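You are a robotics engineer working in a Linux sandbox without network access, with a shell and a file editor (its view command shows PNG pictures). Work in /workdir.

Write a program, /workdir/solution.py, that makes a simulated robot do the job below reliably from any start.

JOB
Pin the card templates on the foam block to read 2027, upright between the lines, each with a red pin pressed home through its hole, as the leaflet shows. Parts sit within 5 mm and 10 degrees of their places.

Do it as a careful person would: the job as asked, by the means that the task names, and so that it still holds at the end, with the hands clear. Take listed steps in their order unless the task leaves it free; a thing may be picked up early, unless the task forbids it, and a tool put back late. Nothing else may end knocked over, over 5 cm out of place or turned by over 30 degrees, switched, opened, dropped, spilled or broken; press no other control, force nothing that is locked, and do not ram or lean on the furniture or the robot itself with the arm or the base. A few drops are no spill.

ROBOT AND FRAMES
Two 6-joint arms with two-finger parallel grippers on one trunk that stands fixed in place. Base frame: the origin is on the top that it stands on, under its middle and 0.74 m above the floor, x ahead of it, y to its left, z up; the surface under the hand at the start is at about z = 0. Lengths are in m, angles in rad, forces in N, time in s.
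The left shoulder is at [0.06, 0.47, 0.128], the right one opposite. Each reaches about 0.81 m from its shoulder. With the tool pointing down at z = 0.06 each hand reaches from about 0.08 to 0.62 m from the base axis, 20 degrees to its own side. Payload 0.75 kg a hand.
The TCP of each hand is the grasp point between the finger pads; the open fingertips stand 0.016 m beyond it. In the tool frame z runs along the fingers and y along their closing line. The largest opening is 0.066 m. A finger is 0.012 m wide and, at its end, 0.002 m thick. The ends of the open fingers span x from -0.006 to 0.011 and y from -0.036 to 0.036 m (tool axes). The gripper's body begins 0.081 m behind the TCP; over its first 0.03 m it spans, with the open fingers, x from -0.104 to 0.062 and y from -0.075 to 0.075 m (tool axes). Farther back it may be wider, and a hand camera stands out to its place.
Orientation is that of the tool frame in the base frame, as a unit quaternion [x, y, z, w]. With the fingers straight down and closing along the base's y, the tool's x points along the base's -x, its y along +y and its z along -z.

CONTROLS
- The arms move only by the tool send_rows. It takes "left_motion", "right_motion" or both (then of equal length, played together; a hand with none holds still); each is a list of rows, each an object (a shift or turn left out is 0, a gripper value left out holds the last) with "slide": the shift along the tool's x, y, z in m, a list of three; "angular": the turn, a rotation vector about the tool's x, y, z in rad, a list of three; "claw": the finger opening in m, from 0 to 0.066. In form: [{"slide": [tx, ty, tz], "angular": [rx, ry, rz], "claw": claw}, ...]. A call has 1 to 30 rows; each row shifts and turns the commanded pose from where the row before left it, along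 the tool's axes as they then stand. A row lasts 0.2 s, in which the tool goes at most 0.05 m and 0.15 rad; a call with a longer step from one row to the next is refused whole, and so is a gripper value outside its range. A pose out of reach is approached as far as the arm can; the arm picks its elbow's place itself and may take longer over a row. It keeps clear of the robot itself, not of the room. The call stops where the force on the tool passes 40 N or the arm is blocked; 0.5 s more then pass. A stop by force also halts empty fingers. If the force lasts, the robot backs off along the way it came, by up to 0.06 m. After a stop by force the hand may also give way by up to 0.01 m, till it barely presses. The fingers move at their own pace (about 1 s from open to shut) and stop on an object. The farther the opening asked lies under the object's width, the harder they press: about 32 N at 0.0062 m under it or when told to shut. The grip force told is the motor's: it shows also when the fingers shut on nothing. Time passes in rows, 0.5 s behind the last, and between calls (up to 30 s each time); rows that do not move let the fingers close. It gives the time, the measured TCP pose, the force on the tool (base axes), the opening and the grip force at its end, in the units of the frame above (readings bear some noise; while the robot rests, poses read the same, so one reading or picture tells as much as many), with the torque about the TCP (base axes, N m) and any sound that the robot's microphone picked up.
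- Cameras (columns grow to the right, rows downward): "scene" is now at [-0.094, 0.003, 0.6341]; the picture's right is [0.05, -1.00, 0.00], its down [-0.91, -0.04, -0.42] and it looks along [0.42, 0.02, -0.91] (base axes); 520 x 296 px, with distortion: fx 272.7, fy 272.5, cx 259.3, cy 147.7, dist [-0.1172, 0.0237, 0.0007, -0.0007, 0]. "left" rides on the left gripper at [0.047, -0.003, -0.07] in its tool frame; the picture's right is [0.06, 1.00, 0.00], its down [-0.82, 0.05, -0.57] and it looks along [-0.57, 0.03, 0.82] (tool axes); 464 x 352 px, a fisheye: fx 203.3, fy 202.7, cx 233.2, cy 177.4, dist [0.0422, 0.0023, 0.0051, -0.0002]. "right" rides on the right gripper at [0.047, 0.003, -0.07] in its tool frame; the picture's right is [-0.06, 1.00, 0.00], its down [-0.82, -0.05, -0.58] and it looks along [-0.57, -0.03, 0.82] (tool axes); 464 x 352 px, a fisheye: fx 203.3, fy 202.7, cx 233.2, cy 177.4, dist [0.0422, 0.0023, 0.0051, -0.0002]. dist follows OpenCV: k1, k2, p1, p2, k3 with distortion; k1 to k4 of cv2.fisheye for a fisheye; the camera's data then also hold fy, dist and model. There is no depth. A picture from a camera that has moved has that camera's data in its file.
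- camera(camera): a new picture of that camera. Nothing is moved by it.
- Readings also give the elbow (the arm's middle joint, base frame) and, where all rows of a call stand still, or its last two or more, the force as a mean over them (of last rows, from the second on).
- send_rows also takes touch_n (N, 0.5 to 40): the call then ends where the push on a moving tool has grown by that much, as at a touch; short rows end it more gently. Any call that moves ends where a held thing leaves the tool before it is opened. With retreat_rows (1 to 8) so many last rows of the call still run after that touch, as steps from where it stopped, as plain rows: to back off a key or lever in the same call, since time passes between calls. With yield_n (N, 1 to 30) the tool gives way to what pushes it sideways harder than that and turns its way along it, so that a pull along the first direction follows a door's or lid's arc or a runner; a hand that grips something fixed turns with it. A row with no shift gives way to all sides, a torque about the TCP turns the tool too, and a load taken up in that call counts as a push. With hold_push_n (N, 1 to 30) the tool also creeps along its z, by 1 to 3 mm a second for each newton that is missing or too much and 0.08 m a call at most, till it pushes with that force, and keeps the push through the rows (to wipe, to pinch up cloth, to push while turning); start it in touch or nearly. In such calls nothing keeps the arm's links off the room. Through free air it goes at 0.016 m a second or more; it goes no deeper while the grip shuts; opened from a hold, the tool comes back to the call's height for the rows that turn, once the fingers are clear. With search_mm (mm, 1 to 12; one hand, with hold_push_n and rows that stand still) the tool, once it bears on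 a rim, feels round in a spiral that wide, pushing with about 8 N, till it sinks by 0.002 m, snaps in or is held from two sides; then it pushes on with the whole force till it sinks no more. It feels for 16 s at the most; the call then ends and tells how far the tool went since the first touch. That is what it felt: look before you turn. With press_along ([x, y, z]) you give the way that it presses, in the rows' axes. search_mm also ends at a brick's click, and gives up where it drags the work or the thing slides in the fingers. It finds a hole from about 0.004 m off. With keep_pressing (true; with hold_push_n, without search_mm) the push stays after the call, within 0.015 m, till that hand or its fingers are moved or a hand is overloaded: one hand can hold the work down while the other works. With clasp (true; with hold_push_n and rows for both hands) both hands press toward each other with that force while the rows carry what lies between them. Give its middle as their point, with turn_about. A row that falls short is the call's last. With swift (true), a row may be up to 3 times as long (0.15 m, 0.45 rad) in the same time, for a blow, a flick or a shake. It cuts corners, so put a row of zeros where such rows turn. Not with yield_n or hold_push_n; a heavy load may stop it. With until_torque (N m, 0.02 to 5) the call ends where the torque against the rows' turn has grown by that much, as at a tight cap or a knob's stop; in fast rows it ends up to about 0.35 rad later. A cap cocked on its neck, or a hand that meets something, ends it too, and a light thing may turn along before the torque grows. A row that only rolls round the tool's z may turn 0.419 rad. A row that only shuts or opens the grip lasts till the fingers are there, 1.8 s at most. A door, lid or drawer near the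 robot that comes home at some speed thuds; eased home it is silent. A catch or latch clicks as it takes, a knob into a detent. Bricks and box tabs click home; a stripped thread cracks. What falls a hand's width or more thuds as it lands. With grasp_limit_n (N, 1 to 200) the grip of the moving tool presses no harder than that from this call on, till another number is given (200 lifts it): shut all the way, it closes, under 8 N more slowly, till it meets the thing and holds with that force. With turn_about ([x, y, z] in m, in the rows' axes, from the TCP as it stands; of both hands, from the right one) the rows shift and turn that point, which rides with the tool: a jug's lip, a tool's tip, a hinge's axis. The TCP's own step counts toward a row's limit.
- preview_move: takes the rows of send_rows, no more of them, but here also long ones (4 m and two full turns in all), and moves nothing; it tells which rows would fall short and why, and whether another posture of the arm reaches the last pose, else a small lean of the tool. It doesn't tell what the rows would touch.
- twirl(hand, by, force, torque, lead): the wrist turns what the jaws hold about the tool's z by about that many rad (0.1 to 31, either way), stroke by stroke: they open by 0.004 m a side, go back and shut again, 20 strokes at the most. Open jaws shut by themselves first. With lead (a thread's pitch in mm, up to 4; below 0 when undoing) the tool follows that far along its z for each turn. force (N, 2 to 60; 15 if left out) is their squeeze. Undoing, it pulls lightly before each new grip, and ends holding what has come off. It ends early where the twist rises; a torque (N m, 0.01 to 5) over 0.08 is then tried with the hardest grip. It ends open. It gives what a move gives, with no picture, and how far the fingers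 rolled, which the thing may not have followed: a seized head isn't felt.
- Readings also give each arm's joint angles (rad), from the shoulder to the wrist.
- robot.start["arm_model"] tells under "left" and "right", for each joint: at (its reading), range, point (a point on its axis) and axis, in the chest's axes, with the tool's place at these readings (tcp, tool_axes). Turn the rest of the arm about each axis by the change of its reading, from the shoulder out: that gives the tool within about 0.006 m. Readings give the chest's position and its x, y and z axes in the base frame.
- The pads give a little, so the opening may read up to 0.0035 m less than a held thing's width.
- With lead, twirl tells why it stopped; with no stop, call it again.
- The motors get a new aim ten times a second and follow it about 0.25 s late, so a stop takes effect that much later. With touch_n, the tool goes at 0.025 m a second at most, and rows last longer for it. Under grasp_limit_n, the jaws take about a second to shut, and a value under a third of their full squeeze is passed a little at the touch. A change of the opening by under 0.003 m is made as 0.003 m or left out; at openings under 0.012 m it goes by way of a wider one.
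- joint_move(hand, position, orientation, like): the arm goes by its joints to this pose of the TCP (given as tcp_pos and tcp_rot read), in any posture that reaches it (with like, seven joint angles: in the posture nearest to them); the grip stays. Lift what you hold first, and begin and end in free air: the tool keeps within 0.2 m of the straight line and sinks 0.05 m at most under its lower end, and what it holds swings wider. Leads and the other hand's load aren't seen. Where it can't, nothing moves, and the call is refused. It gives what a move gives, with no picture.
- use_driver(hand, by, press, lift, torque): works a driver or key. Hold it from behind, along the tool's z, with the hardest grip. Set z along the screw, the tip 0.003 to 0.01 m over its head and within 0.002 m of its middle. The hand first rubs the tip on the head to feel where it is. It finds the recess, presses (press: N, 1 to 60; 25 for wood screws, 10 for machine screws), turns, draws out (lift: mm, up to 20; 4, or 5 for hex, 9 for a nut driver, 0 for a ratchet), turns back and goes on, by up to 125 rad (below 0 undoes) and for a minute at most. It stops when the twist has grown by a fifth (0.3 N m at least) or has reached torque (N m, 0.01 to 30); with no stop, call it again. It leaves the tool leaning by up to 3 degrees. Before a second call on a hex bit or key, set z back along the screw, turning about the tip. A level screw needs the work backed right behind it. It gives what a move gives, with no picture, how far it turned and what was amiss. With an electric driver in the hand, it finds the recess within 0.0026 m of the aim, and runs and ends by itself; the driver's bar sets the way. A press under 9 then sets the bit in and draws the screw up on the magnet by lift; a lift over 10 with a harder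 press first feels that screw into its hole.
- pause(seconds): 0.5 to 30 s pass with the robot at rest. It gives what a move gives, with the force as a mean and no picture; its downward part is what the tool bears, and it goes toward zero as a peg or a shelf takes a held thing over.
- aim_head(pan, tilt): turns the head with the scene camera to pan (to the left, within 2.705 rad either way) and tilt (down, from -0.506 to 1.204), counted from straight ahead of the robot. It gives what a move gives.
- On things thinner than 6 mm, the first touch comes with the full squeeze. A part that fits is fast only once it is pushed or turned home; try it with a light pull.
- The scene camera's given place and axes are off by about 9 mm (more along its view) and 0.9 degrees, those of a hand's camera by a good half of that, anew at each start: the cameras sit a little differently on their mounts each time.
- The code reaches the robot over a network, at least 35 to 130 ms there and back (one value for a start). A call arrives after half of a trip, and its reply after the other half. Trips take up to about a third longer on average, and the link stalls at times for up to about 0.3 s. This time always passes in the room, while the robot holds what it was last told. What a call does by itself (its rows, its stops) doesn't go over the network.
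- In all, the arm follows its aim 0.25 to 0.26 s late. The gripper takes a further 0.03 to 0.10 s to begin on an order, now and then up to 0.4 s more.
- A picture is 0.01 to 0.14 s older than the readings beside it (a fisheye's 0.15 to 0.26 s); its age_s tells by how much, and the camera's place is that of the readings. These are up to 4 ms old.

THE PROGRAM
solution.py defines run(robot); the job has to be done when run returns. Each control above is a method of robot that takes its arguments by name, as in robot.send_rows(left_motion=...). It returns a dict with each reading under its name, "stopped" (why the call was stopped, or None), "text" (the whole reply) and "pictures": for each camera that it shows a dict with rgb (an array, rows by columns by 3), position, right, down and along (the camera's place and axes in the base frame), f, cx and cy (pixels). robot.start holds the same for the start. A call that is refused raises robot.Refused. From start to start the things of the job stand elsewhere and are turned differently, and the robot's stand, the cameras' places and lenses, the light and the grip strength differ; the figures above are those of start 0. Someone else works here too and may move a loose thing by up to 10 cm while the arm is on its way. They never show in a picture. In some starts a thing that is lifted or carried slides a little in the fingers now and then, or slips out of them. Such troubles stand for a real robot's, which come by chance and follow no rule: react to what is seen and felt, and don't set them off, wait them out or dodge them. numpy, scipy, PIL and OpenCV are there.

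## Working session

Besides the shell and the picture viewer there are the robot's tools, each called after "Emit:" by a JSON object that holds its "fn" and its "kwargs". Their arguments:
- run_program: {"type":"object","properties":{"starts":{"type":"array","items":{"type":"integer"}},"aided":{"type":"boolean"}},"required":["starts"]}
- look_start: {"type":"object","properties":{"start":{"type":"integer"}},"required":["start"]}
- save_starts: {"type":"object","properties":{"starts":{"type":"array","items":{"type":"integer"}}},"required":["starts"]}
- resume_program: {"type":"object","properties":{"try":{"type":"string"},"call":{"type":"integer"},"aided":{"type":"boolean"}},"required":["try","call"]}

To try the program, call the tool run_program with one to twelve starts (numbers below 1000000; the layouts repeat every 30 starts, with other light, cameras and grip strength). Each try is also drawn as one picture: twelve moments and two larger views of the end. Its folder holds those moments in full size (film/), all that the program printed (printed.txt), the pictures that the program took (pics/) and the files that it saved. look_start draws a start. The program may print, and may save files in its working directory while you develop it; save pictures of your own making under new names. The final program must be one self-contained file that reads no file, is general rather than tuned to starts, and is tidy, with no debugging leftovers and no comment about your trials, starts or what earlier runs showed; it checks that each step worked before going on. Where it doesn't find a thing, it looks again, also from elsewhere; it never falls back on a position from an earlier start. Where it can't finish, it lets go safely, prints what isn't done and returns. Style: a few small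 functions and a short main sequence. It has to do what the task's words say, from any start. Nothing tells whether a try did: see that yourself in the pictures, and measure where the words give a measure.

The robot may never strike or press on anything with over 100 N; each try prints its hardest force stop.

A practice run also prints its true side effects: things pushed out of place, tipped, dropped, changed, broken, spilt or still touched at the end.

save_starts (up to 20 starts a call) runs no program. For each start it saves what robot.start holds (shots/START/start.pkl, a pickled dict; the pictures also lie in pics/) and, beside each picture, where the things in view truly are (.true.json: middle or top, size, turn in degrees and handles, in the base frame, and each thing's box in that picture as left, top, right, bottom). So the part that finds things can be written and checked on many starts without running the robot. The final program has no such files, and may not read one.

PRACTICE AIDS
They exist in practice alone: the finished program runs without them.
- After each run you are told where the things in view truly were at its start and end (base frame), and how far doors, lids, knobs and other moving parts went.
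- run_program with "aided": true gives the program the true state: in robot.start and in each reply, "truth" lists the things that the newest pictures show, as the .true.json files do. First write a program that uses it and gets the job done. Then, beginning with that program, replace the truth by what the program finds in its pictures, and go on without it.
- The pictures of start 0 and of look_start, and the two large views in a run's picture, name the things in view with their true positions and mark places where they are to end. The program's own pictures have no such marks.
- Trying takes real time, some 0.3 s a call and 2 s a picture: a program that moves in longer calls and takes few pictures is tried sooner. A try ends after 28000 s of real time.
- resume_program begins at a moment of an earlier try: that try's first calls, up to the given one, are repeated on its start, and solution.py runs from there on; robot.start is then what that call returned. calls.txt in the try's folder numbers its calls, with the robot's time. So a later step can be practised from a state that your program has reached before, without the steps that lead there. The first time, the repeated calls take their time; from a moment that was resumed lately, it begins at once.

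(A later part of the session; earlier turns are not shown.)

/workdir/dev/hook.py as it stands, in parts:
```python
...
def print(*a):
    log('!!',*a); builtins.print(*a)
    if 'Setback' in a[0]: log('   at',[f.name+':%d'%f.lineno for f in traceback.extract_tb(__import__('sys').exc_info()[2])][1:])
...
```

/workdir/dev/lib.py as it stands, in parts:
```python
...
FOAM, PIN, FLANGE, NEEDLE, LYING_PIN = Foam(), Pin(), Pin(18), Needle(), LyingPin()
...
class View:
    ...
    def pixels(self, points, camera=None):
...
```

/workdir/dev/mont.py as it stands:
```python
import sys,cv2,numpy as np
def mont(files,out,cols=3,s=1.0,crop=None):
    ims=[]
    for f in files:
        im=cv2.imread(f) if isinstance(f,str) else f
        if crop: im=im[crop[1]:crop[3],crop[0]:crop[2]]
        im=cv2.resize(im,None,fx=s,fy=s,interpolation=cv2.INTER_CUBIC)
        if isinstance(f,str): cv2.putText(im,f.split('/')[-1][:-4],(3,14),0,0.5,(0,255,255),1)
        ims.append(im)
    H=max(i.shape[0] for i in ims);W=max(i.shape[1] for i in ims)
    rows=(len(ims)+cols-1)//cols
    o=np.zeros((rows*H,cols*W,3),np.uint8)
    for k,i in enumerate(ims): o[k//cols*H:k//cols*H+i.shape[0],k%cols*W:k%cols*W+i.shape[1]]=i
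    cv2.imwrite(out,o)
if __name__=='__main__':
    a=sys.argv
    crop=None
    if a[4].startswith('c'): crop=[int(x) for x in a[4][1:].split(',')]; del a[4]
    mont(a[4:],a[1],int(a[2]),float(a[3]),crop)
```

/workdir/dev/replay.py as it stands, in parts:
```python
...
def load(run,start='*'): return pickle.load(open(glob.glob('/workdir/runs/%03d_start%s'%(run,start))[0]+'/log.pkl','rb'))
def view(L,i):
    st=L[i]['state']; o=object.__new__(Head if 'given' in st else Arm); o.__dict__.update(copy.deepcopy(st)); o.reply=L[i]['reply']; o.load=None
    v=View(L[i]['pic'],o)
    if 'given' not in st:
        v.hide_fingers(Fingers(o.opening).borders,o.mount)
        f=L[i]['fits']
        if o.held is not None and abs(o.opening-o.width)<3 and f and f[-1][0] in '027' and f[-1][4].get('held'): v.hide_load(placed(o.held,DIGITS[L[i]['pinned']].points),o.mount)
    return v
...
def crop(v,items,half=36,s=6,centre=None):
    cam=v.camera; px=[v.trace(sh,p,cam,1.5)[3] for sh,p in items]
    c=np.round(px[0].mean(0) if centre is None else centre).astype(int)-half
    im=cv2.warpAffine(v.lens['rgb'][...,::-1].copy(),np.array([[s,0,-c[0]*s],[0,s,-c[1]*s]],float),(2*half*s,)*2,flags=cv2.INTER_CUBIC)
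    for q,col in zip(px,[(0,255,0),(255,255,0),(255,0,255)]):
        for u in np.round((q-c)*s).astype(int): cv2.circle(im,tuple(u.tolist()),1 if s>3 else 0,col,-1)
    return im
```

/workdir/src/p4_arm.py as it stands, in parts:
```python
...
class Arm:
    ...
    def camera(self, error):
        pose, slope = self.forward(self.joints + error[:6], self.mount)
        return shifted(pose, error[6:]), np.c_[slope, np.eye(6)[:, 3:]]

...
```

View /workdir/runs/048_start160/film.png

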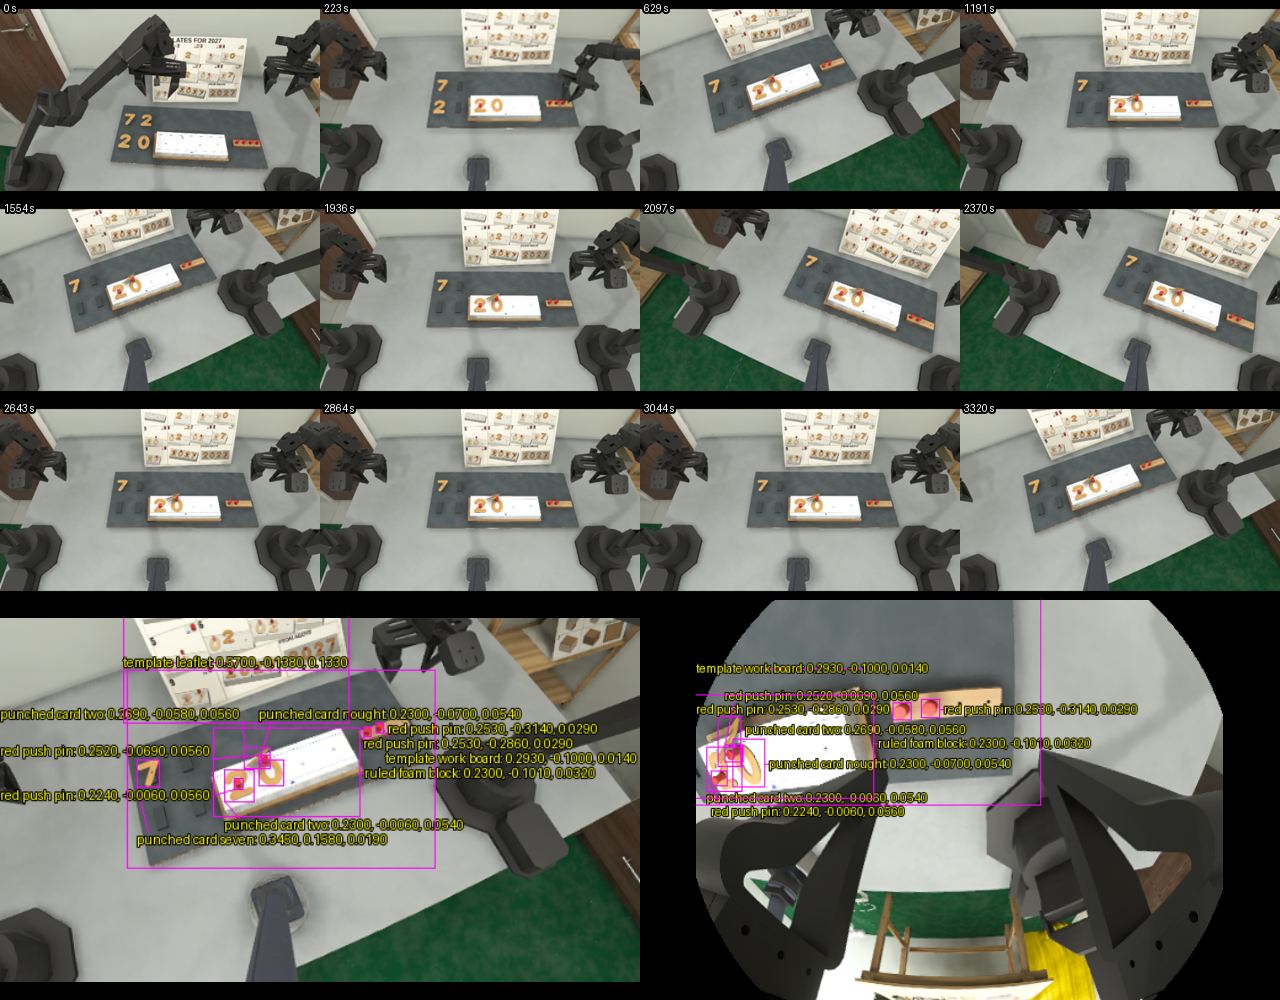

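```bash
cd /workdir; ls runs/048_start160; ls runs/048_start160/pics | wc -l; grep -n "left the tool\|short" runs/048_start160/calls.txt | cut -c1-220 | head -30; sed -n 1,8p runs/048_start160/calls.txt | cut -c1-250; cat dev/hook.py; cat dev/replay.py
```

```text
calls.txt
film
film.png
pics
printed.txt
solution.py
952
1 6.7 s send_rows
2 9.8 s send_rows
3 16.4 s send_rows
4 17.3 s send_rows
5 18.5 s aim_head
6 18.6 s camera
7 21.9 s send_rows
8 22.0 s camera


# ---- dev hooks
import re, pickle, time, copy, os, builtins, traceback
np.set_printoptions(precision=1, suppress=True, linewidth=200)
LOG=[]
_F=open('log.txt','w')
def log(*a): builtins.print(*a,file=_F,flush=True)
def print(*a):
    log('!!',*a); builtins.print(*a)
    if 'Setback' in a[0]: log('   at',[f.name+':%d'%f.lineno for f in traceback.extract_tb(__import__('sys').exc_info()[2])][1:])
def show(p):
    if p is None: return 'None'
    e=Rotation.from_matrix(p[:3,:3]).as_euler('xyz',degrees=True)
    return '(%.1f %.1f %.1f | %.1f %.1f %.1f)'%(*p[:3,3],*e)
def sname(s): return s.name if isinstance(s,Card) else type(s).__name__
def overlay(view,shape,pose,col):
    if not hasattr(view,'im'): view.im=cv2.resize(view.lens['rgb'][...,::-1],None,fx=2,fy=2,interpolation=cv2.INTER_CUBIC)
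    px=view.trace(shape,pose,view.camera,1.5)[3]
    for u in np.round((px+0.5)*2-0.5).astype(int):
        if 0<=u[0]<view.im.shape[1] and 0<=u[1]<view.im.shape[0]: view.im[u[1],u[0]]=col
_vinit=View.__init__
def vinit(s,p,o):
    _vinit(s,p,o); s.n=len(LOG); st={k:copy.deepcopy(v) for k,v in o.__dict__.items() if k not in('robot','reply','load')}
    LOG.append(dict(pic=p,state=st,fits=[],truth=TRUTH[0],call=SPY[0].n,foam=BENCH[0].foam,pinned=BENCH[0].pinned,reply={k:v for k,v in getattr(o,'reply',{}).items() if k not in('pictures','truth','arm_model')}))
View.__init__=vinit
_fit=View.fit
def fit(s,shape,guess,doubt,*a,**k):
    s.match=0; before=s.camera; r=_fit(s,shape,guess,doubt,*a,**k)
    LOG[s.n]['fits'].append((sname(shape),guess,doubt,a,k,r,s.match))
    d=twist_between(before,s.camera)
    log('    v%d %s %s m=%.2f %s cam %s %s'%(s.n,getattr(s.owner,'side','h')[0],sname(shape),s.match,show(r) if r is not None else 'NONE '+show(guess),d[:3]/DEG,d[3:]))
    overlay(s,shape,guess if r is None else r,(255,0,255) if r is None else (0,255,0)); cv2.imwrite('v%03d.jpg'%s.n,s.im,[1,88])
    return r
View.fit=fit
TRUTH=[None]; SPY=[None]; BENCH=[None]
class Spy:
    def __init__(s,robot): s.r=robot; s.start=robot.start; s.Refused=robot.Refused; TRUTH[0]=robot.start.get('truth'); s.n=0; s.clock=0
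    def __getattr__(s,name):
        def call(**k):
            r=getattr(s.r,name)(**k); s.n+=1; s.clock=r.get('clock',s.clock)
            if name=='camera': TRUTH[0]=r.get('truth')
            t=' '.join(l for l in r['text'].split('\n') if not re.match(r"(clock|chest|head pan|(left|right)_|(left|right) joints allow)",l)).strip()
            if r.get('stopped') or (t and name=='send_rows' and t!='heard: snap'): log('  #%d'%s.n,t[:200])
            return r
        return call
def truth(*names):
    T=TRUTH[0] or []; b=[t for t in T if 'block' in t['name']]
    L=['%s %s %d %d'%(t['name'].split()[-1],np.round(np.array(t['centre'])*1000).astype(int),t['yaw'],t['tilt']) for t in T if any(n in t['name'] for n in names)]
    if L: log('     true','; '.join(L))
SENDS=[]
_send=Arm.send
def send(s,aims,*a,**k):
    try: return _send(s,aims,*a,**k)
    finally: SENDS.append(dict(side=s.side,n=s.robot.n,aim=aims[-1],joints=s.joints,F=s.read('ft_force'),pose=s.pose,opening=s.opening,load=s.load and s.load.name,text=s.reply['stopped']))
Arm.send=send
_binit=Bench.__init__
def binit(s,r): BENCH[0]=s; _binit(s,r)
Bench.__init__=binit
def wrap(owner,name,before=None,after=None):
    f=owner[name] if isinstance(owner,dict) else getattr(owner,name)
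    def g(*a,**k):
        if before: before(*a,**k)
        r=f(*a,**k)
        if after: after(r,*a,**k)
        return r
    owner.__setitem__(name,g) if isinstance(owner,dict) else setattr(owner,name,g)
G=globals()
def tool_txt(t):
    z=-t[:3,2]; return 'h%d l%d'%(np.arctan2(-t[0,1]*-1,t[1,1]*-1)/DEG,np.arccos(z[2])/DEG)
STATE={}
wrap(G,'lay_card',lambda b: log('SLOT',b.pinned,'call',SPY[0].n,'t %.0f'%SPY[0].clock))
wrap(G,'find_card',after=lambda r,b:(log('  found card',r[0].name,show(inverse(b.foam)@r[1])),truth('card','block') if b.setbacks else 0))
wrap(G,'find_pin',after=lambda r,b:(log('  found',sname(r[0]),show(inverse(b.foam)@r[1])),truth('pin','block') if b.setbacks or r[0] is not PIN else 0))
def _pick(b,arm,shape,pose,grip,width): STATE['grip']=grip; log('  pick',arm.side,sname(shape),'w',width,tool_txt(pose@grip),'call',SPY[0].n)
wrap(G,'pick',_pick)
wrap(Arm,'grip',lambda s,shape,pose,w: log('  miss',tip_of(s.pose)-tip_of(pose@STATE['grip']),'F',s.read('ft_force')),lambda r,s,*a: log('  grip %.1f'%s.opening,s.read('grasp_force')))
def _ml(r,arm,*a):
    d=inverse(STATE['held'])@arm.held
    if np.linalg.norm(d[:3,3])>1.5 or tilt_of(d)>2.5*DEG or abs(yaw_of(d))>2.5*DEG: log('  inhand shift',show(d),'%.1f'%arm.opening)
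def _mp(r,arm,*a):
    p=arm.pose@arm.held; log('  two-view',show(inverse(STATE['held'])@arm.held),'tip',p[:3,3]-BENCH[0].hole,'tilt %.1f'%(tilt_of(p)/DEG),[t['tilt'] for t in TRUTH[0] or [] if 'pin' in t['name'] and t['centre'][2]>.066])
wrap(G,'measure_load',lambda arm,*a: STATE.update(held=arm.held),_ml)
wrap(G,'measure_pin',lambda arm,*a: STATE.update(held=arm.held),_mp)
wrap(G,'place_card',lambda b,arm: log('  place',arm.side,tool_txt(b.slot@inverse(arm.held)),'call',SPY[0].n))
def _lw(r,b,pose,tol):
    d=placed(pose,b.card.hole)-b.hole
    if tol<2.9 and np.linalg.norm(d)<40: log(' RESULT card',b.pinned,d[:2],'yaw %.1f'%(yaw_of(inverse(b.slot)@pose)/DEG),r)
wrap(G,'lies_well',after=_lw)
def _pr(r,s,force,*a):
    at=placed(s.pose,s.held[:3,3])-BENCH[0].hole; STATE['push'].append('%d:%s%.0f%s'%(force,at if force in(3,0) else '%.1f/'%at[2],s.read('ft_force')[2],'*'*('snap' in s.reply['text'])))
wrap(Arm,'press',after=_pr)
wrap(G,'press_pin',lambda b: STATE.update(push=[tool_txt(b.right.pose),str(placed(b.right.pose,b.right.held[:3,3])-b.hole)]),lambda r,b: log('  push',' '.join(STATE['push']),r))
wrap(Bench,'set_down',lambda b,arm,places: log('  set_down',arm.side,arm.load.name,show(inverse(b.foam)@places[0]),'call',SPY[0].n))
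wrap(G,'pin_card',after=lambda r,b,laid: log(' RESULT pin',b.pinned-1,LOG[-1]['fits'][-1][5][:3,3]-placed(b.foam,HOLES[b.pinned-1]),'m %.2f'%LOG[-1]['fits'][-1][6]))
wrap(G,'straighten',after=lambda r,b,card,slot: log(' RESULT final',card.name,show(inverse(slot)@LOG[-1]['fits'][-1][5]),'m %.2f'%LOG[-1]['fits'][-1][6],'call',SPY[0].n))
wrap(G,'turn_over',lambda b,back,pose: log('  TURN OVER'),lambda r,*a: log('  turned, call',SPY[0].n))
_run=run
def run(robot):
    t=time.process_time(); SPY[0]=Spy(robot)
    try: _run(SPY[0])
    finally:
        pickle.dump(LOG,open('log.pkl','wb')); pickle.dump(SENDS,open('sends.pkl','wb')); log('END cpu',round(time.process_time()-t),'views',len(LOG),'t %.0f'%SPY[0].clock)
import sys,pickle,glob,copy; sys.path.insert(0,'/workdir/dev')
from lib import *
from mont import mont
np.set_printoptions(precision=2,suppress=True,linewidth=200)
def load(run,start='*'): return pickle.load(open(glob.glob('/workdir/runs/%03d_start%s'%(run,start))[0]+'/log.pkl','rb'))
def view(L,i):
    st=L[i]['state']; o=object.__new__(Head if 'given' in st else Arm); o.__dict__.update(copy.deepcopy(st)); o.reply=L[i]['reply']; o.load=None
    v=View(L[i]['pic'],o)
    if 'given' not in st:
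        v.hide_fingers(Fingers(o.opening).borders,o.mount)
        f=L[i]['fits']
        if o.held is not None and abs(o.opening-o.width)<3 and f and f[-1][0] in '027' and f[-1][4].get('held'): v.hide_load(placed(o.held,DIGITS[L[i]['pinned']].points),o.mount)
    return v
def bench_of(L,i):
    b=object.__new__(Bench); b.foam=L[i].get('foam'); b.pinned=L[i].get('pinned',0); b.setbacks=0; return b
def show(p):
    if p is None: return 'None'
    return '(%.1f %.1f %.1f | %.1f %.1f %.1f)'%(*p[:3,3],*Rotation.from_matrix(p[:3,:3]).as_euler('xyz',degrees=True))
def crop(v,items,half=36,s=6,centre=None):
    cam=v.camera; px=[v.trace(sh,p,cam,1.5)[3] for sh,p in items]
    c=np.round(px[0].mean(0) if centre is None else centre).astype(int)-half
    im=cv2.warpAffine(v.lens['rgb'][...,::-1].copy(),np.array([[s,0,-c[0]*s],[0,s,-c[1]*s]],float),(2*half*s,)*2,flags=cv2.INTER_CUBIC)
    for q,col in zip(px,[(0,255,0),(255,255,0),(255,0,255)]):
        for u in np.round((q-c)*s).astype(int): cv2.circle(im,tuple(u.tolist()),1 if s>3 else 0,col,-1)
    return im
```

```bash
cd /workdir && ls runs/048_start160/pics | grep png | sed -n 1,200p | tr '\n' ' '; echo; sed -n 185,300p runs/048_start160/calls.txt | tr '\n' ';'; cat dev/mont.py
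```

```text
000_left.png 000_right.png 000_scene.png 008_scene.png 010_right.png 013_right.png 014_right.png 018_left.png 020_left.png 021_left.png 025_scene.png 029_left.png 034_left.png 036_left.png 040_left.png 042_left.png 046_left.png 050_left.png 053_left.png 056_left.png 062_left.png 068_scene.png 071_right.png 076_right.png 078_right.png 082_right.png 084_right.png 092_left.png 093_right.png 095_right.png 098_right.png 1001_left.png 1005_right.png 1009_left.png 100_left.png 1012_left.png 1017_right.png 1021_left.png 1025_right.png 1028_right.png 102_right.png 1034_left.png 1038_right.png 103_left.png 1043_left.png 1047_right.png 1051_right.png 1056_left.png 105_right.png 1060_left.png 1065_right.png 1068_right.png 106_left.png 1073_left.png 1077_left.png 1083_right.png 1086_right.png 1090_right.png 1094_scene.png 1096_right.png 1099_left.png 1102_scene.png 1105_left.png 1108_left.png 1113_right.png 1117_right.png 1120_right.png 1124_scene.png 1127_right.png 1131_right.png 1135_right.png 1139_left.png 1143_left.png 1147_scene.png 1151_scene.png 1153_right.png 1156_left.png 1159_scene.png 1162_left.png 1165_left.png 116_left.png 1170_right.png 1174_right.png 1177_right.png 1181_scene.png 1184_right.png 1188_right.png 1193_left.png 1197_left.png 1201_left.png 1205_scene.png 1208_left.png 1212_right.png 1216_left.png 1219_left.png 1223_left.png 1228_right.png 122_scene.png 1231_right.png 1235_left.png 1238_left.png 1242_right.png 1245_right.png 1249_right.png 1254_left.png 1258_right.png 125_left.png 1264_left.png 1267_left.png 1272_right.png 1276_right.png 1280_left.png 1284_left.png 1289_right.png 1292_right.png 1296_scene.png 1298_right.png 1301_left.png 1304_scene.png 1307_left.png 130_left.png 1310_left.png 1315_right.png 1319_right.png 1322_right.png 1326_scene.png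 1329_right.png 132_left.png 1333_right.png 1337_right.png 1342_left.png 1346_scene.png 1349_right.png 1352_right.png 1357_left.png 1362_right.png 1367_left.png 136_left.png 1371_right.png 1375_left.png 1378_left.png 1382_left.png 1387_right.png 138_left.png 1391_left.png 1395_right.png 1398_right.png 1403_left.png 1407_right.png 1412_right.png 1417_left.png 141_left.png 1421_right.png 1426_left.png 1431_right.png 1435_left.png 1439_left.png 1444_right.png 1447_right.png 1451_right.png 1455_scene.png 1457_right.png 1460_left.png 1463_scene.png 1466_left.png 1469_left.png 146_left.png 1474_right.png 1478_right.png 1482_left.png 1486_scene.png 1489_right.png 148_left.png 1493_right.png 1498_left.png 1502_left.png 1506_scene.png 1509_right.png 1512_right.png 1517_left.png 151_left.png 1521_right.png 1525_left.png 1529_right.png 1533_left.png 1538_right.png 1542_left.png 1546_right.png 1550_left.png 1554_right.png 1558_right.png 1565_scene.png 1567_right.png 1570_left.png 1573_scene.png 1576_left.png 1579_left.png 1584_right.png 1588_right.png 1591_right.png 
185 273.1 s camera;186 278.0 s send_rows;187 279.6 s send_rows;188 279.8 s camera;189 282.3 s send_rows;190 285.9 s send_rows;191 288.0 s send_rows;192 288.1 s camera;193 290.2 s send_rows;194 290.3 s camera;195 293.2 s send_rows;196 295.3 s send_rows;197 295.4 s camera;198 297.0 s send_rows;199 297.1 s camera;200 298.8 s send_rows;201 301.7 s send_rows;202 301.8 s camera;203 303.3 s send_rows;204 304.1 s send_rows;205 306.7 s send_rows;206 308.1 s send_rows;207 310.5 s send_rows;208 315.4 s send_rows;209 316.5 s aim_head;210 316.6 s camera;211 319.5 s send_rows;212 319.6 s camera;213 322.9 s send_rows;214 327.1 s send_rows;215 327.2 s camera;216 332.2 s send_rows;217 333.3 s aim_head;218 333.4 s camera;219 338.9 s send_rows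;220 340.5 s send_rows;221 340.6 s camera;222 343.5 s send_rows;223 345.9 s send_rows;224 348.0 s send_rows;225 348.1 s camera;226 350.0 s send_rows;227 350.1 s camera;228 352.2 s send_rows;229 353.9 s send_rows;230 354.0 s camera;231 355.4 s send_rows;232 355.6 s camera;233 357.0 s send_rows;234 359.3 s send_rows;235 359.4 s camera;236 360.7 s send_rows;237 361.6 s send_rows;238 365.3 s send_rows;239 366.9 s send_rows;240 369.4 s send_rows;241 375.1 s send_rows;242 376.2 s aim_head;243 376.3 s camera;244 379.1 s send_rows;245 379.2 s camera;246 382.6 s send_rows;247 386.9 s send_rows;248 387.0 s camera;249 392.0 s send_rows;250 393.2 s aim_head;251 393.3 s camera;252 399.9 s send_rows;253 401.2 s send_rows;254 401.3 s camera;255 404.4 s send_rows;256 405.9 s send_rows;257 406.0 s camera;258 407.4 s send_rows;259 410.6 s send_rows;260 412.7 s send_rows;261 414.3 s send_rows;262 414.4 s camera;263 415.9 s send_rows;264 419.0 s send_rows;265 420.2 s send_rows;266 420.3 s camera;267 425.0 s send_rows;268 426.6 s send_rows;269 426.8 s camera;270 428.0 s send_rows;271 431.0 s send_rows;272 432.4 s aim_head;273 432.5 s camera;274 436.7 s send_rows;275 438.3 s send_rows;276 438.5 s camera;277 440.2 s send_rows;278 442.6 s send_rows;279 444.2 s send_rows;280 444.4 s camera;281 445.6 s send_rows;282 449.3 s send_rows;283 450.9 s send_rows;284 451.0 s camera;285 452.5 s send_rows;286 455.1 s send_rows;287 459.0 s send_rows;288 460.6 s send_rows;289 460.8 s camera;290 462.2 s send_rows;291 464.1 s send_rows;292 465.7 s send_rows;293 465.9 s camera;294 467.4 s send_rows;295 471.2 s send_rows;296 472.9 s aim_head;297 473.0 s camera;298 477.8 s send_rows;299 479.1 s send_rows;300 479.2 s camera;import sys,cv2,numpy as np
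def mont(files,out,cols=3,s=1.0,crop=None):
    ims=[]
    for f in files:
        im=cv2.imread(f) if isinstance(f,str) else f
        if crop: im=im[crop[1]:crop[3],crop[0]:crop[2]]
        im=cv2.resize(im,None,fx=s,fy=s,interpolation=cv2.INTER_CUBIC)
        if isinstance(f,str): cv2.putText(im,f.split('/')[-1][:-4],(3,14),0,0.5,(0,255,255),1)
        ims.append(im)
    H=max(i.shape[0] for i in ims);W=max(i.shape[1] for i in ims)
    rows=(len(ims)+cols-1)//cols
    o=np.zeros((rows*H,cols*W,3),np.uint8)
    for k,i in enumerate(ims): o[k//cols*H:k//cols*H+i.shape[0],k%cols*W:k%cols*W+i.shape[1]]=i
    cv2.imwrite(out,o)
if __name__=='__main__':
    a=sys.argv
    crop=None
    if a[4].startswith('c'): crop=[int(x) for x in a[4][1:].split(',')]; del a[4]
    mont(a[4:],a[1],int(a[2]),float(a[3]),crop)
```

```bash
cd /workdir && P=runs/048_start160/pics; ls $P | grep png | awk -F_ '$1>=180 && $1<=345' | sort -n | tr '\n' ' '; python3 dev/mont.py /tmp/m.png 4 0.85 $(for n in 195 199 202 210 218 221 230 232 235 243 254 257; do ls $P/${n}_*.png; done)
```

```text
186_left.png 187_right.png 189_right.png 192_right.png 193_left.png 195_right.png 196_left.png 199_right.png 200_left.png 210_left.png 215_scene.png 218_left.png 223_left.png 225_left.png 228_left.png 230_left.png 233_left.png 242_scene.png 244_right.png 247_left.png 250_scene.png 253_left.png 257_left.png 259_left.png 263_left.png 265_left.png 268_left.png 277_scene.png 279_right.png 282_left.png 285_scene.png 288_left.png 291_left.png 297_right.png 301_right.png 304_right.png 308_scene.png 311_right.png 315_right.png 319_right.png 325_left.png 329_left.png 333_scene.png 336_right.png 339_right.png 344_left.png ls: cannot access 'runs/048_start160/pics/202_*.png': No such file or directory
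ls: cannot access 'runs/048_start160/pics/221_*.png': No such file or directory
ls: cannot access 'runs/048_start160/pics/232_*.png': No such file or directory
ls: cannot access 'runs/048_start160/pics/235_*.png': No such file or directory
ls: cannot access 'runs/048_start160/pics/243_*.png': No such file or directory
ls: cannot access 'runs/048_start160/pics/254_*.png': No such file or directory
```

View /tmp/m.png

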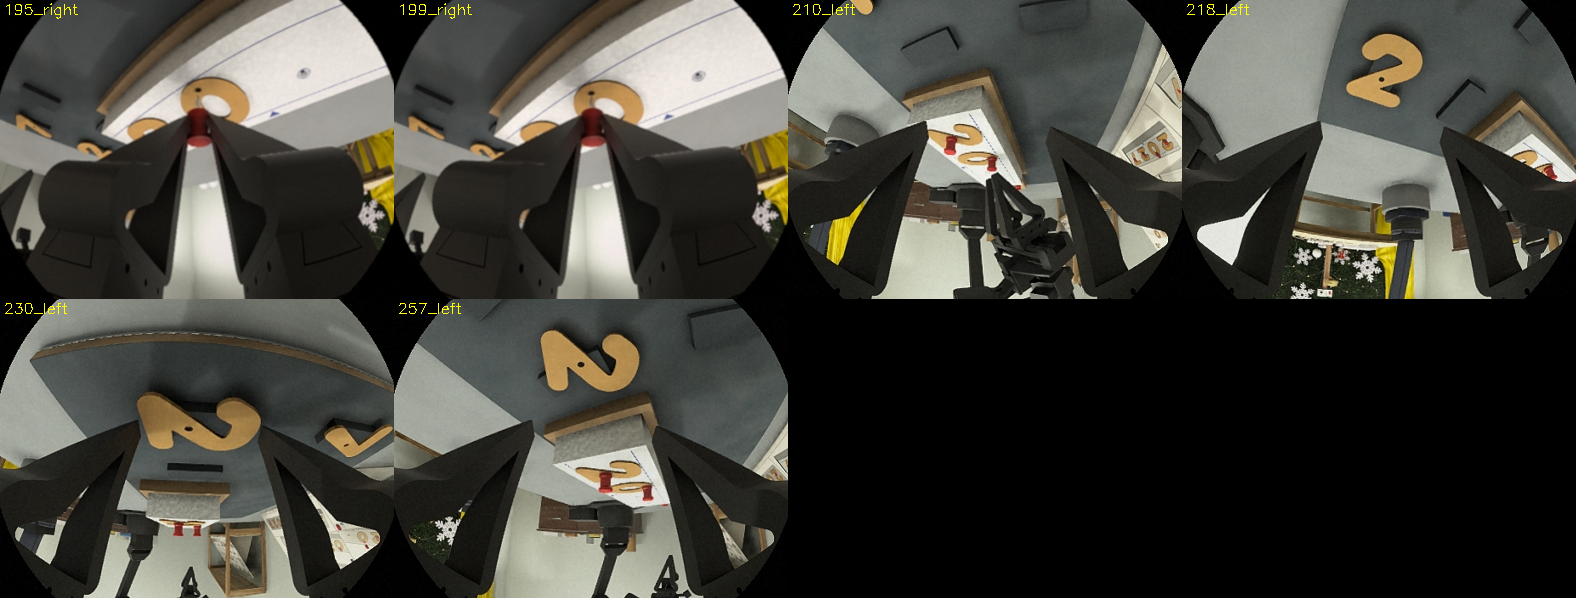

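```bash
cd /workdir && P=runs/048_start160/pics; python3 dev/mont.py /tmp/m.png 4 0.85 $(for n in 233 250 253 265 268 285 288 291 297 301 304 311; do ls $P/${n}_*.png; done)
```

```text
(no output)
```

View /tmp/m.png

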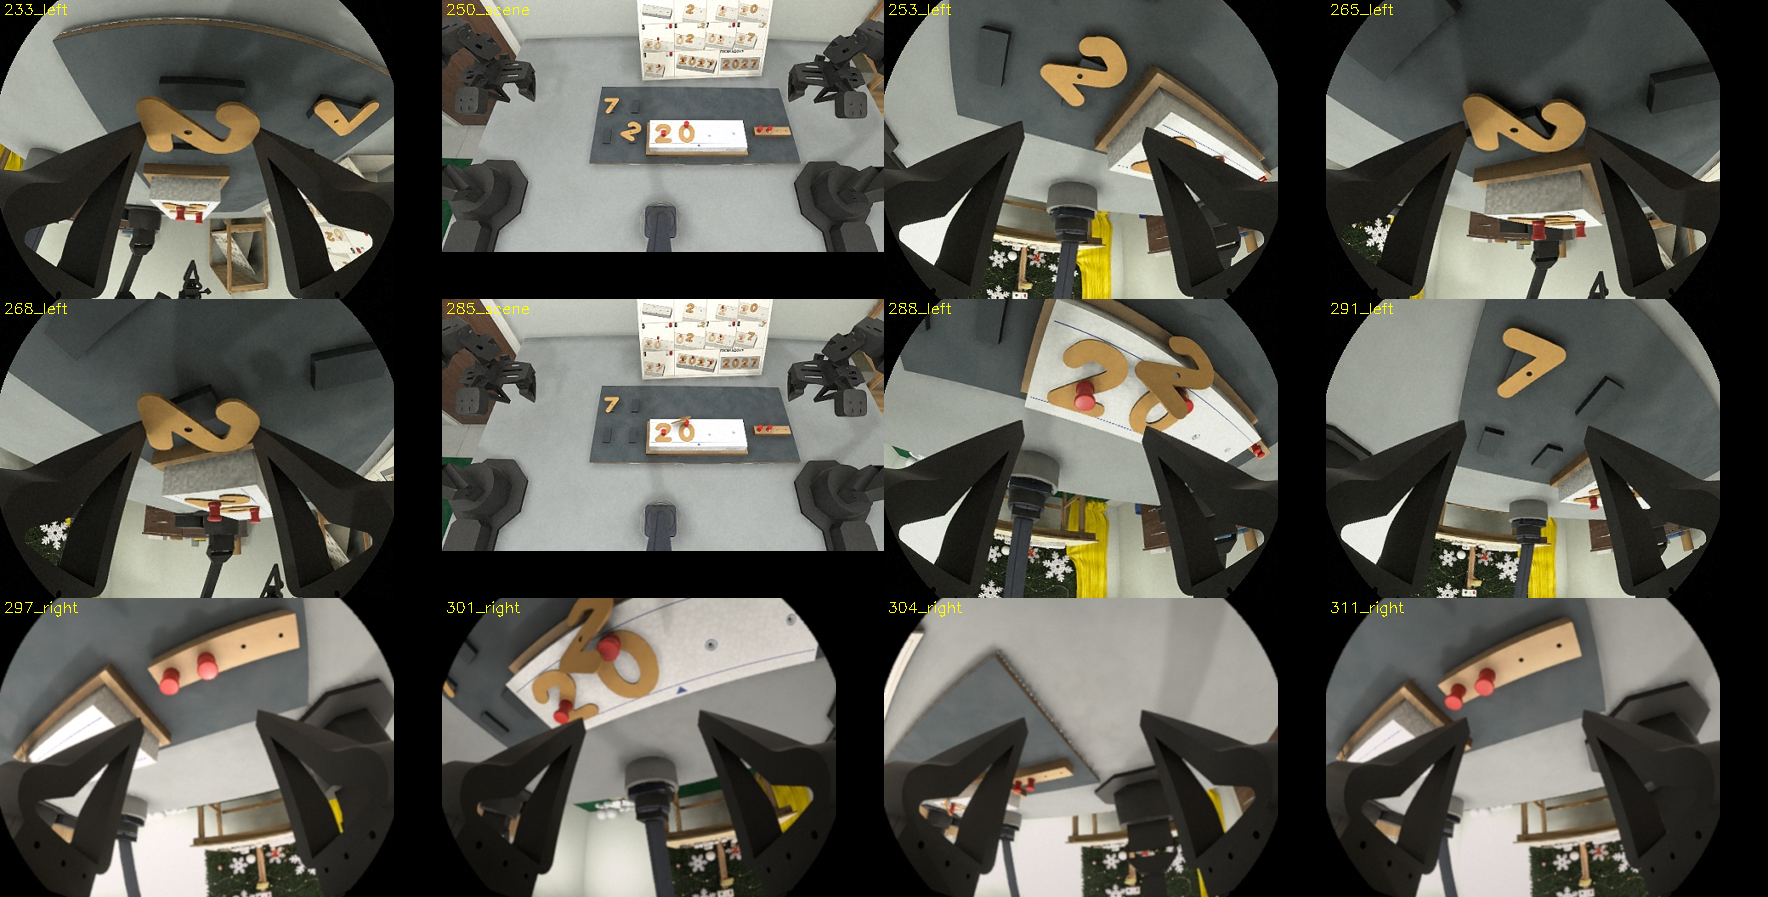

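```bash
cd /workdir && ls runs | sed 's/_start.*//' | sort | uniq -c | tr '\n' ' '; echo; python3 - <<'E'
import glob,re,collections
tot=collections.Counter(); lost=collections.Counter()
for f in sorted(glob.glob('runs/*/log.txt')):
    run=int(f[5:8])
    if run not in (28,31,37,38,39,43) and run>27: continue
    if run<20: continue
    last=None; slot=None; ev=[]
    for l in open(f):
        if l.startswith('SLOT'): slot=l.split()[1]
        m=re.match(r'  pick (\w+) (\S+(?: \d)?) w ([\d.]+) (h-?\d+ l\d+) call (\d+)',l)
        if m: last=(m[2],m[3]); info=(slot,m[1],m[4],m[5]); tot[last]+=1; ev=[]
        if l.startswith('  grip') or 'inhand' in l or l.startswith('  place') or l.startswith('  miss') or l.startswith('  #'): ev.append(l.strip()[:70])
        if l.startswith('!! Setback') and ('left the tool' in l or 'proper hold' in l):
            lost[last]+=1; print(f[5:-8],last,info,'|'.join(ev), l[32:80].strip())
print(tot); print(lost)
E
```

```text
      1 002       1 004       1 005       1 008       1 009       1 010       1 011       1 012       1 013       1 014       1 015       1 016       1 017       1 018       1 019       4 020       3 021      10 022       2 023       4 024       8 025       8 026      12 027      12 028       1 029       4 030      12 031      12 037       8 038       6 039       2 040       4 041       4 042      12 043       8 044       3 045       8 046       8 047      12 048 
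024_start10 ('2', '44') ('2', 'right', 'h1 l20', '213') miss [ 0.5 -1.1  3.4] F [2.2 0.7 2.4] hand has no proper hold.
024_start10 ('2', '44') ('2', 'right', 'h-18 l20', '243') miss [0.5 0.2 3.6] F [-0.4  0.3  3.2] hand has no proper hold.
024_start11 ('2', '44') ('2', 'right', 'h1 l20', '213') miss [-0.   1.2  2.8] F [2.6 2.5 9.7] hand has no proper hold.
024_start11 ('2', '44') ('2', 'right', 'h-19 l20', '243') miss [0.1 0.5 2.5] F [0.2 0.5 6.1] hand has no proper hold.
024_start11 ('7', '14') ('3', 'left', 'h-26 l0', '359') miss [ 0.6 -0.4  2.2] F [ 0.7 -0.4 11.6]|grip 13.6 9.1|#376 stopped in row 8 (left hand): the held thing left the tool; the c n row 8 (left hand): the held thing left the too
025_start16 ('2', '44') ('0', 'left', 'h178 l9', '115') miss [ 2.5 -1.2 10.1] F [-2.8 10.  36.6] hand has no proper hold.
025_start16 ('2', '44') ('0', 'left', 'h-2 l7', '177') miss [0.9 0.1 2.2] F [ 2.9 -3.4  8.9] hand has no proper hold.
026_start15 ('0', '14') ('1', 'left', 'h-26 l41', '170') miss [-0.7 -0.4  1.2] F [ 0.5 -1.5  1.7] hand has no proper hold.
026_start19 ('2', '14') ('0', 'left', 'h-92 l17', '52') miss [0.5 0.7 1.2] F [ 0.7 -1.   7.7] hand has no proper hold.
026_start24 ('2', '44') ('2', 'left', 'h0 l20', '379') miss [0.5 1.2 0. ] F [0.5 0.8 1.1]|grip 43.0 9.6|inhand shift (1.3 0.9 0.7 | 0.3 -0.1 1.5) 43.0|place tilt 0 h-1 l20 call 393|#395 stopped in row 2 (left hand): the held thing left the tool; the c n row 2 (left hand): the held thing left the too
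026_start24 ('2', '14') ('2', 'left', 'h119 l12', '411') miss [ 1.  -1.2  3.4] F [-2.5  8.4 22.3] hand has no proper hold.
026_start24 ('2', '14') ('2', 'left', 'h-58 l6', '441') miss [0.2 0.4 3.7] F [-0.4  7.4 27.4] hand has no proper hold.
026_start28 ('2', '14') ('2', 'left', 'h65 l26', '276') miss [ 0.8 -0.2  1. ] F [ 0.4 -1.1  3.1]|#287 stopped in row 2 (left hand): the held thing left the tool; the c n row 2 (left hand): the held thing left the too
027_start31 ('7', '14') ('3', 'right', 'h-27 l20', '315') miss [0.5 0.5 2.9] F [3.4 0.9 8.9]|grip 13.5 8.2|place tilt 0 h-26 l19 call 330|#331 stopped in row 3 (right hand): the held thing left the tool; the  n row 3 (right hand): the held thing left the to
031_start114 ('7', '14') ('3', 'right', 'h-25 l19', '300') miss [-1.   0.1  2.3] F [-0.6  0.7  3.6]|grip 13.5 8.7|place tilt 0 h-26 l19 call 315|#321 stopped in row 6 (right hand): the held thing left the tool; the  stopped in row 6 (right hand): the held thing l
037_start1058 ('7', '14') ('3', 'right', 'h90 l9', '341') miss [-0.5  0.9  1.9] F [0.  3.4 8.6]|grip 13.5 9.0|place tilt 0 h90 l7 call 357|#359 stopped in row 2 (right hand): the held thing left the tool; the  stopped in row 2 (right hand): the held thing l
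038_start127 ('7', '46') ('3', 'right', 'h-84 l34', '301') miss [ 0.9 -0.1  3.6] F [-4.4 -9.6 -0.2] the right hand has no proper hold.
038_start128 ('2', '44') ('2', 'left', 'h0 l19', '212') miss [-0.6  0.4 -0.8] F [ 0.1 -0.4  1.4]|grip 43.2 7.8|#227 stopped in row 3 (left hand): the held thing left the tool; the c stopped in row 3 (left hand): the held thing le
038_start128 ('2', '14') ('2', 'left', 'h-42 l15', '243') miss [-0.1 -0.9  3.5] F [ 0.6  2.  17. ]|#255 stopped in row 2 (left hand): the held thing left the tool; the c stopped in row 2 (left hand): the held thing le
038_start128 ('2', '14') ('2', 'left', 'h-45 l15', '273') miss [-0.2 -1.2  3. ] F [ 2.   0.1 14. ] the left hand has no proper hold.
038_start128 ('2', '14') ('2', 'left', 'h-42 l15', '303') miss [-1.9 -0.3  4.7] F [ 1.2 -0.3  2.6] the left hand has no proper hold.
038_start128 ('2', '14') ('2', 'left', 'h-34 l12', '333') miss [ 1.6 -0.9  4.3] F [ 1.2  2.7 18.7] the left hand has no proper hold.
038_start128 ('2', '44') ('2', 'right', 'h-89 l19', '393') miss [0.8 0.3 2.3] F [1.2 2.3 1.7]|grip 41.4 7.9|#407 stopped in row 4 (right hand): the held thing left the tool; the  stopped in row 4 (right hand): the held thing l
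038_start128 ('2', '44') ('2', 'right', 'h-91 l19', '425') miss [-0.5  1.2  2.4] F [0.4 2.9 1.3] the right hand has no proper hold.
038_start128 ('2', '44') ('2', 'right', 'h-94 l19', '456') miss [-0.4  0.7  0.8] F [-0.7 -1.4  1.7] the right hand has no proper hold.
039_start128 ('2', '44') ('2', 'left', 'h0 l19', '186') miss [-0.5 -0.3  0.5] F [ 0.7 -0.5  2.3]|grip 42.9 8.2|#203 stopped in row 25 (left hand): the held thing left the tool; the  stopped in row 25 (left hand): the held thing l
043_start136 ('7', '46') ('3', 'right', 'h-77 l34', '307') miss [ 0.  -0.6 -1.1] F [0.8 4.1 1.9] the right hand has no proper hold.
043_start141 ('2', '44') ('0', 'left', 'h0 l20', '23') miss [ 1.1 -0.4 -0.5] F [ 0.4 -0.7  0.8]|grip 42.9 7.8|#36 stopped in row 7 (left hand): the held thing left the tool; the co stopped in row 7 (left hand): the held thing le
Counter({('Pin', '11.5'): 385, ('2', '44'): 197, ('7', '14'): 87, ('0', '44.8'): 78, ('7', '46'): 48, ('2', '14'): 45, ('LyingPin', '11.5'): 20, ('0', '14'): 15, ('LyingPin', '12'): 11, ('0', '58'): 7, ('2', '58.6'): 7})
Counter({('2', '44'): 13, ('2', '14'): 8, ('7', '14'): 4, ('7', '46'): 2, ('0', '14'): 1})
```

```bash
cd /workdir && cat dev/drop.py; echo ------; cat dev/drop2.py; ls runs | grep -E "^04[4-7]" | tr '\n' ' '
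```

```text
# ---- dev: let go of things on the way
import random
RNG=random.Random()
DROP=dict(n=None,card=-1,pin=-1)
_send2=Arm.send
def send(s,aims,claw=None,**k):
    b=BENCH[0]
    if s.load and claw is None and not k and DROP['n'] is not None and not b.needle_is_in(s):
        if DROP['n']<len(aims):
            n=DROP['n']; DROP['n']=None
            if n: _send2(s,aims[:n])
            load=s.load; s.load=None
            _send2(s,aims[n:n+1],min(s.width+10,66),grasp_limit_n=200)
            log(' DROP',load.name,show(inverse(b.foam)@s.pose@s.held))
            s.aim=s.joints; s.heading=np.zeros(6)
            s.release(); raise Trouble('test drop')
        DROP['n']-=len(aims)
    return _send2(s,aims,claw,**k)
Arm.send=send
def _arm_card(b):
    if DROP['card']<b.pinned: DROP.update(card=b.pinned,n=RNG.randint(6,19))
def _arm_pin(b,laid):
    if DROP['pin']<b.pinned: DROP.update(pin=b.pinned,n=RNG.randint(10,30) if RNG.random()<0.5 else None)
wrap(G,'lay_card',_arm_card)
wrap(G,'insert_pin',_arm_pin)
------


# ---- dev: let go of cards in mid travel
import random
RNG=random.Random()
DROP=dict(count={})
_send2=Arm.send
def send(s,aims,claw=None,**k):
    b=BENCH[0]
    names=[f.name for f in traceback.extract_stack()]
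    if (isinstance(s.load,Card) and s.load is b.card and claw is None and not k and 'travel' in names and 'slide' not in names and len(aims)>5
            and DROP['count'].get(b.pinned,0)<(0,2,2,2)[b.pinned]):
        DROP['count'][b.pinned]=DROP['count'].get(b.pinned,0)+1
        n=RNG.randint(min(2,len(aims)//3),min(len(aims)-3,24))
        load=s.load; s.load=None
        poses=[s.forward(a)[0] for a in [s.aim,*aims[:n+1]]]
        rows=[r for a,c in zip(poses,poses[1:]) for r in rows_between(a,c)]
        rows[max(len(rows)-2,0)]['claw']=min(s.width+6,66)/1000
        s.reply=s.robot.send_rows(**{s.side+'_motion':rows},grasp_limit_n=200)
        s.joints=s.read_joints(); s.aim=aims[n]
        log(' DROP',load.name,show(inverse(b.foam)@s.pose@s.held))
        s.release(); raise Trouble('test drop')
    return _send2(s,aims,claw,**k)
Arm.send=send
PATIENCE=8
044_start1 044_start15 044_start2 044_start25 044_start26 044_start6 044_start8 044_start9 045_start1 045_start25 045_start8 046_start10 046_start11 046_start18 046_start21 046_start29 046_start3 046_start4 046_start6 047_start10 047_start18 047_start21 047_start22 047_start26 047_start3 047_start7 047_start9 
```

```bash
cd /workdir && for d in runs/04[4-7]_*; do echo "$d: $(tail -1 $d/printed.txt)"; if grep -q "Not done" $d/printed.txt; then grep -h "DROP" $d/log.txt | tail -1; python3 - $d <<'E'
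import sys,pickle,numpy as np
L=pickle.load(open(sys.argv[1]+'/log.pkl','rb'))
for e in L[::-1]:
    T=e['truth'] or []
    if any('block' in t['name'] for t in T) and 'given' in e['state']:
        b=[t for t in T if 'block' in t['name']][0]
        for t in T:
            if 'card' in t['name'] and t['tilt']>10: print('    ',t['name'],np.round((np.array(t['centre'])-[*b['centre'][:2],0])*1000),t['yaw'],t['tilt'],'block',b['centre'],'pinned',e['pinned'])
        break
E
fi; done 2>&1 | cut -c1-200
```

```text
runs/044_start1: All four digits are pinned upright.
runs/044_start15: All four digits are pinned upright.
runs/044_start2: Not done: the digits 7 are not pinned.
 DROP pin (5.7 -99.5 22.1 | -0.0 0.0 -35.4)
runs/044_start25: All four digits are pinned upright.
runs/044_start26: All four digits are pinned upright.
runs/044_start6: All four digits are pinned upright.
runs/044_start8: Not done: the digits 7 are not pinned.
 DROP 7 (120.4 232.3 43.9 | 12.8 -10.7 46.6)
runs/044_start9: All four digits are pinned upright.
runs/045_start1: Not done: the digits 2, 0, 2, 7 are not pinned.
runs/045_start25: Not done: the digits 2, 0, 2, 7 are not pinned.
runs/045_start8: Not done: the digits 2, 0, 2, 7 are not pinned.
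runs/046_start10: Not done: the digits 0, 2, 7 are not pinned.
 DROP 0 (5.4 50.9 52.2 | -1.0 -0.3 -0.5)
     punched card nought [ 9. 84. 67.] -98.0 31 block [0.23, -0.1, 0.032] pinned 1
runs/046_start11: All four digits are pinned upright.
runs/046_start18: Not done: the digits 0, 2, 7 are not pinned.
 DROP 0 (14.5 67.9 47.2 | -1.0 -0.2 -1.0)
     punched card nought [ 20. 107.  64.] -94.0 23 block [0.131, 0.05, 0.032] pinned 1
runs/046_start21: Not done: the digits 0, 2, 7 are not pinned.
 DROP 0 (11.3 47.4 48.9 | -0.2 -0.4 -0.3)
     punched card two [ 72. 125.  20.] -92.0 17 block [0.18, -0.001, 0.032] pinned 1
     punched card nought [18. 87. 65.] -92.0 24 block [0.18, -0.001, 0.032] pinned 1
runs/046_start29: All four digits are pinned upright.
runs/046_start3: Not done: the digits 0, 2, 7 are not pinned.
 DROP 0 (12.0 62.5 53.4 | -0.8 -0.4 -0.5)
     punched card nought [ 16. 105.  65.] -87.0 26 block [0.131, 0.0, 0.032] pinned 1
runs/046_start4: All four digits are pinned upright.
runs/046_start6: All four digits are pinned upright.
runs/047_start10: Not done: the digits 0, 2, 7 are not pinned.
 DROP 0 (4.9 80.3 53.8 | -1.6 -0.6 -0.1)
     punched card nought [  1. 140.  32.] -45.0 71 block [0.231, -0.1, 0.032] pinned 1
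runs/047_start18: Not done: the digits 2, 7 are not pinned.
 DROP 2 (14.0 -26.6 46.8 | 0.9 -0.5 -5.6)
     punched card nought [ 1. 30. 54.] 90.0 180 block [0.131, 0.049, 0.032] pinned 2
     punched card two [ 57. -27.  35.] -100.0 53 block [0.131, 0.049, 0.032] pinned 2
runs/047_start21: All four digits are pinned upright.
runs/047_start22: Not done: the digits 2, 7 are not pinned.
 DROP 2 (33.0 42.3 47.8 | 0.2 3.9 -3.1)
     punched card two [49. 44. 38.] -92.0 66 block [0.181, -0.001, 0.032] pinned 2
runs/047_start26: Not done: the digits 2, 7 are not pinned.
 DROP 2 (7.4 -25.4 46.7 | 1.0 -0.6 -0.5)
     punched card two [51. 24. 37.] -84.0 65 block [0.231, 0.1, 0.032] pinned 2
runs/047_start3: All four digits are pinned upright.
runs/047_start7: All four digits are pinned upright.
runs/047_start9: All four digits are pinned upright.
```

```bash
cd /workdir && cat > dev/leanset.py <<'E'
import sys; sys.path.insert(0,'/workdir/dev')
from replay import *
ims=[]
for st in (10,18,22,26):
    L=load(47,st); row=[]; seen=[]
    last=[t for e in L[::-1] for t in (e['truth'] or []) if 'card' in t['name'] and 45<t['tilt']<135][0]
    c=np.array(last['centre'])*1000; print(st,last)
    idx=[i for i,e in enumerate(L) if any(np.linalg.norm(np.array(t['centre'])*1000-c)<2 for t in e['truth'] or [])]
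    print(' first view',idx[0],'call',L[idx[0]]['call'],len(idx))
    hs=[i for i in idx if 'given' in L[i]['state']]
    v=view(L,hs[1]); p=v.pixels(c); row.append(crop(v,[(FOAM,L[hs[1]]['foam'])],half=44,s=4,centre=p))
    cand=[]
    for i in idx:
        if i in hs: continue
        v=view(L,i); p=v.pixels(c); d=np.linalg.norm(v.camera[:3,3]-c)
        if 100<p[0]<360 and 50<p[1]<200 and all(np.linalg.norm(v.camera[:3,3]-s)>25 for s in seen): cand.append((d,i)); seen.append(v.camera[:3,3])
    for d,i in sorted(cand)[:3]:
        v=view(L,i); row.append(crop(v,[(FOAM,L[i]['foam'])],half=88,s=2,centre=v.pixels(c))); print('   ',i,round(d))
    ims+=row+[np.zeros_like(row[0])]*(4-len(row))
mont(ims,'/tmp/m.png',4)
E
python3 dev/leanset.py
```

```text
10 {'name': 'punched card nought', 'centre': [0.232, 0.04, 0.032], 'size': [0.045, 0.058, 0.002], 'yaw': -45.0, 'tilt': 71, 'foot_top_z': [0.003, 0.061]}
 first view 61 call 185 114
    71 129
    72 158
    107 183
18 {'name': 'punched card two', 'centre': [0.188, 0.022, 0.035], 'size': [0.046, 0.059, 0.002], 'yaw': -100.0, 'tilt': 53, 'foot_top_z': [0.007, 0.063]}
 first view 173 call 589 81
    203 125
    237 128
    204 205
22 {'name': 'punched card two', 'centre': [0.23, 0.043, 0.038], 'size': [0.046, 0.059, 0.002], 'yaw': -92.0, 'tilt': 66, 'foot_top_z': [0.01, 0.067]}
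 first view 90 call 273 236
    127 119
    201 123
    116 126
26 {'name': 'punched card two', 'centre': [0.282, 0.124, 0.037], 'size': [0.046, 0.059, 0.002], 'yaw': -84.0, 'tilt': 65, 'foot_top_z': [0.006, 0.068]}
 first view 93 call 304 260
    239 119
    126 127
    97 154
```

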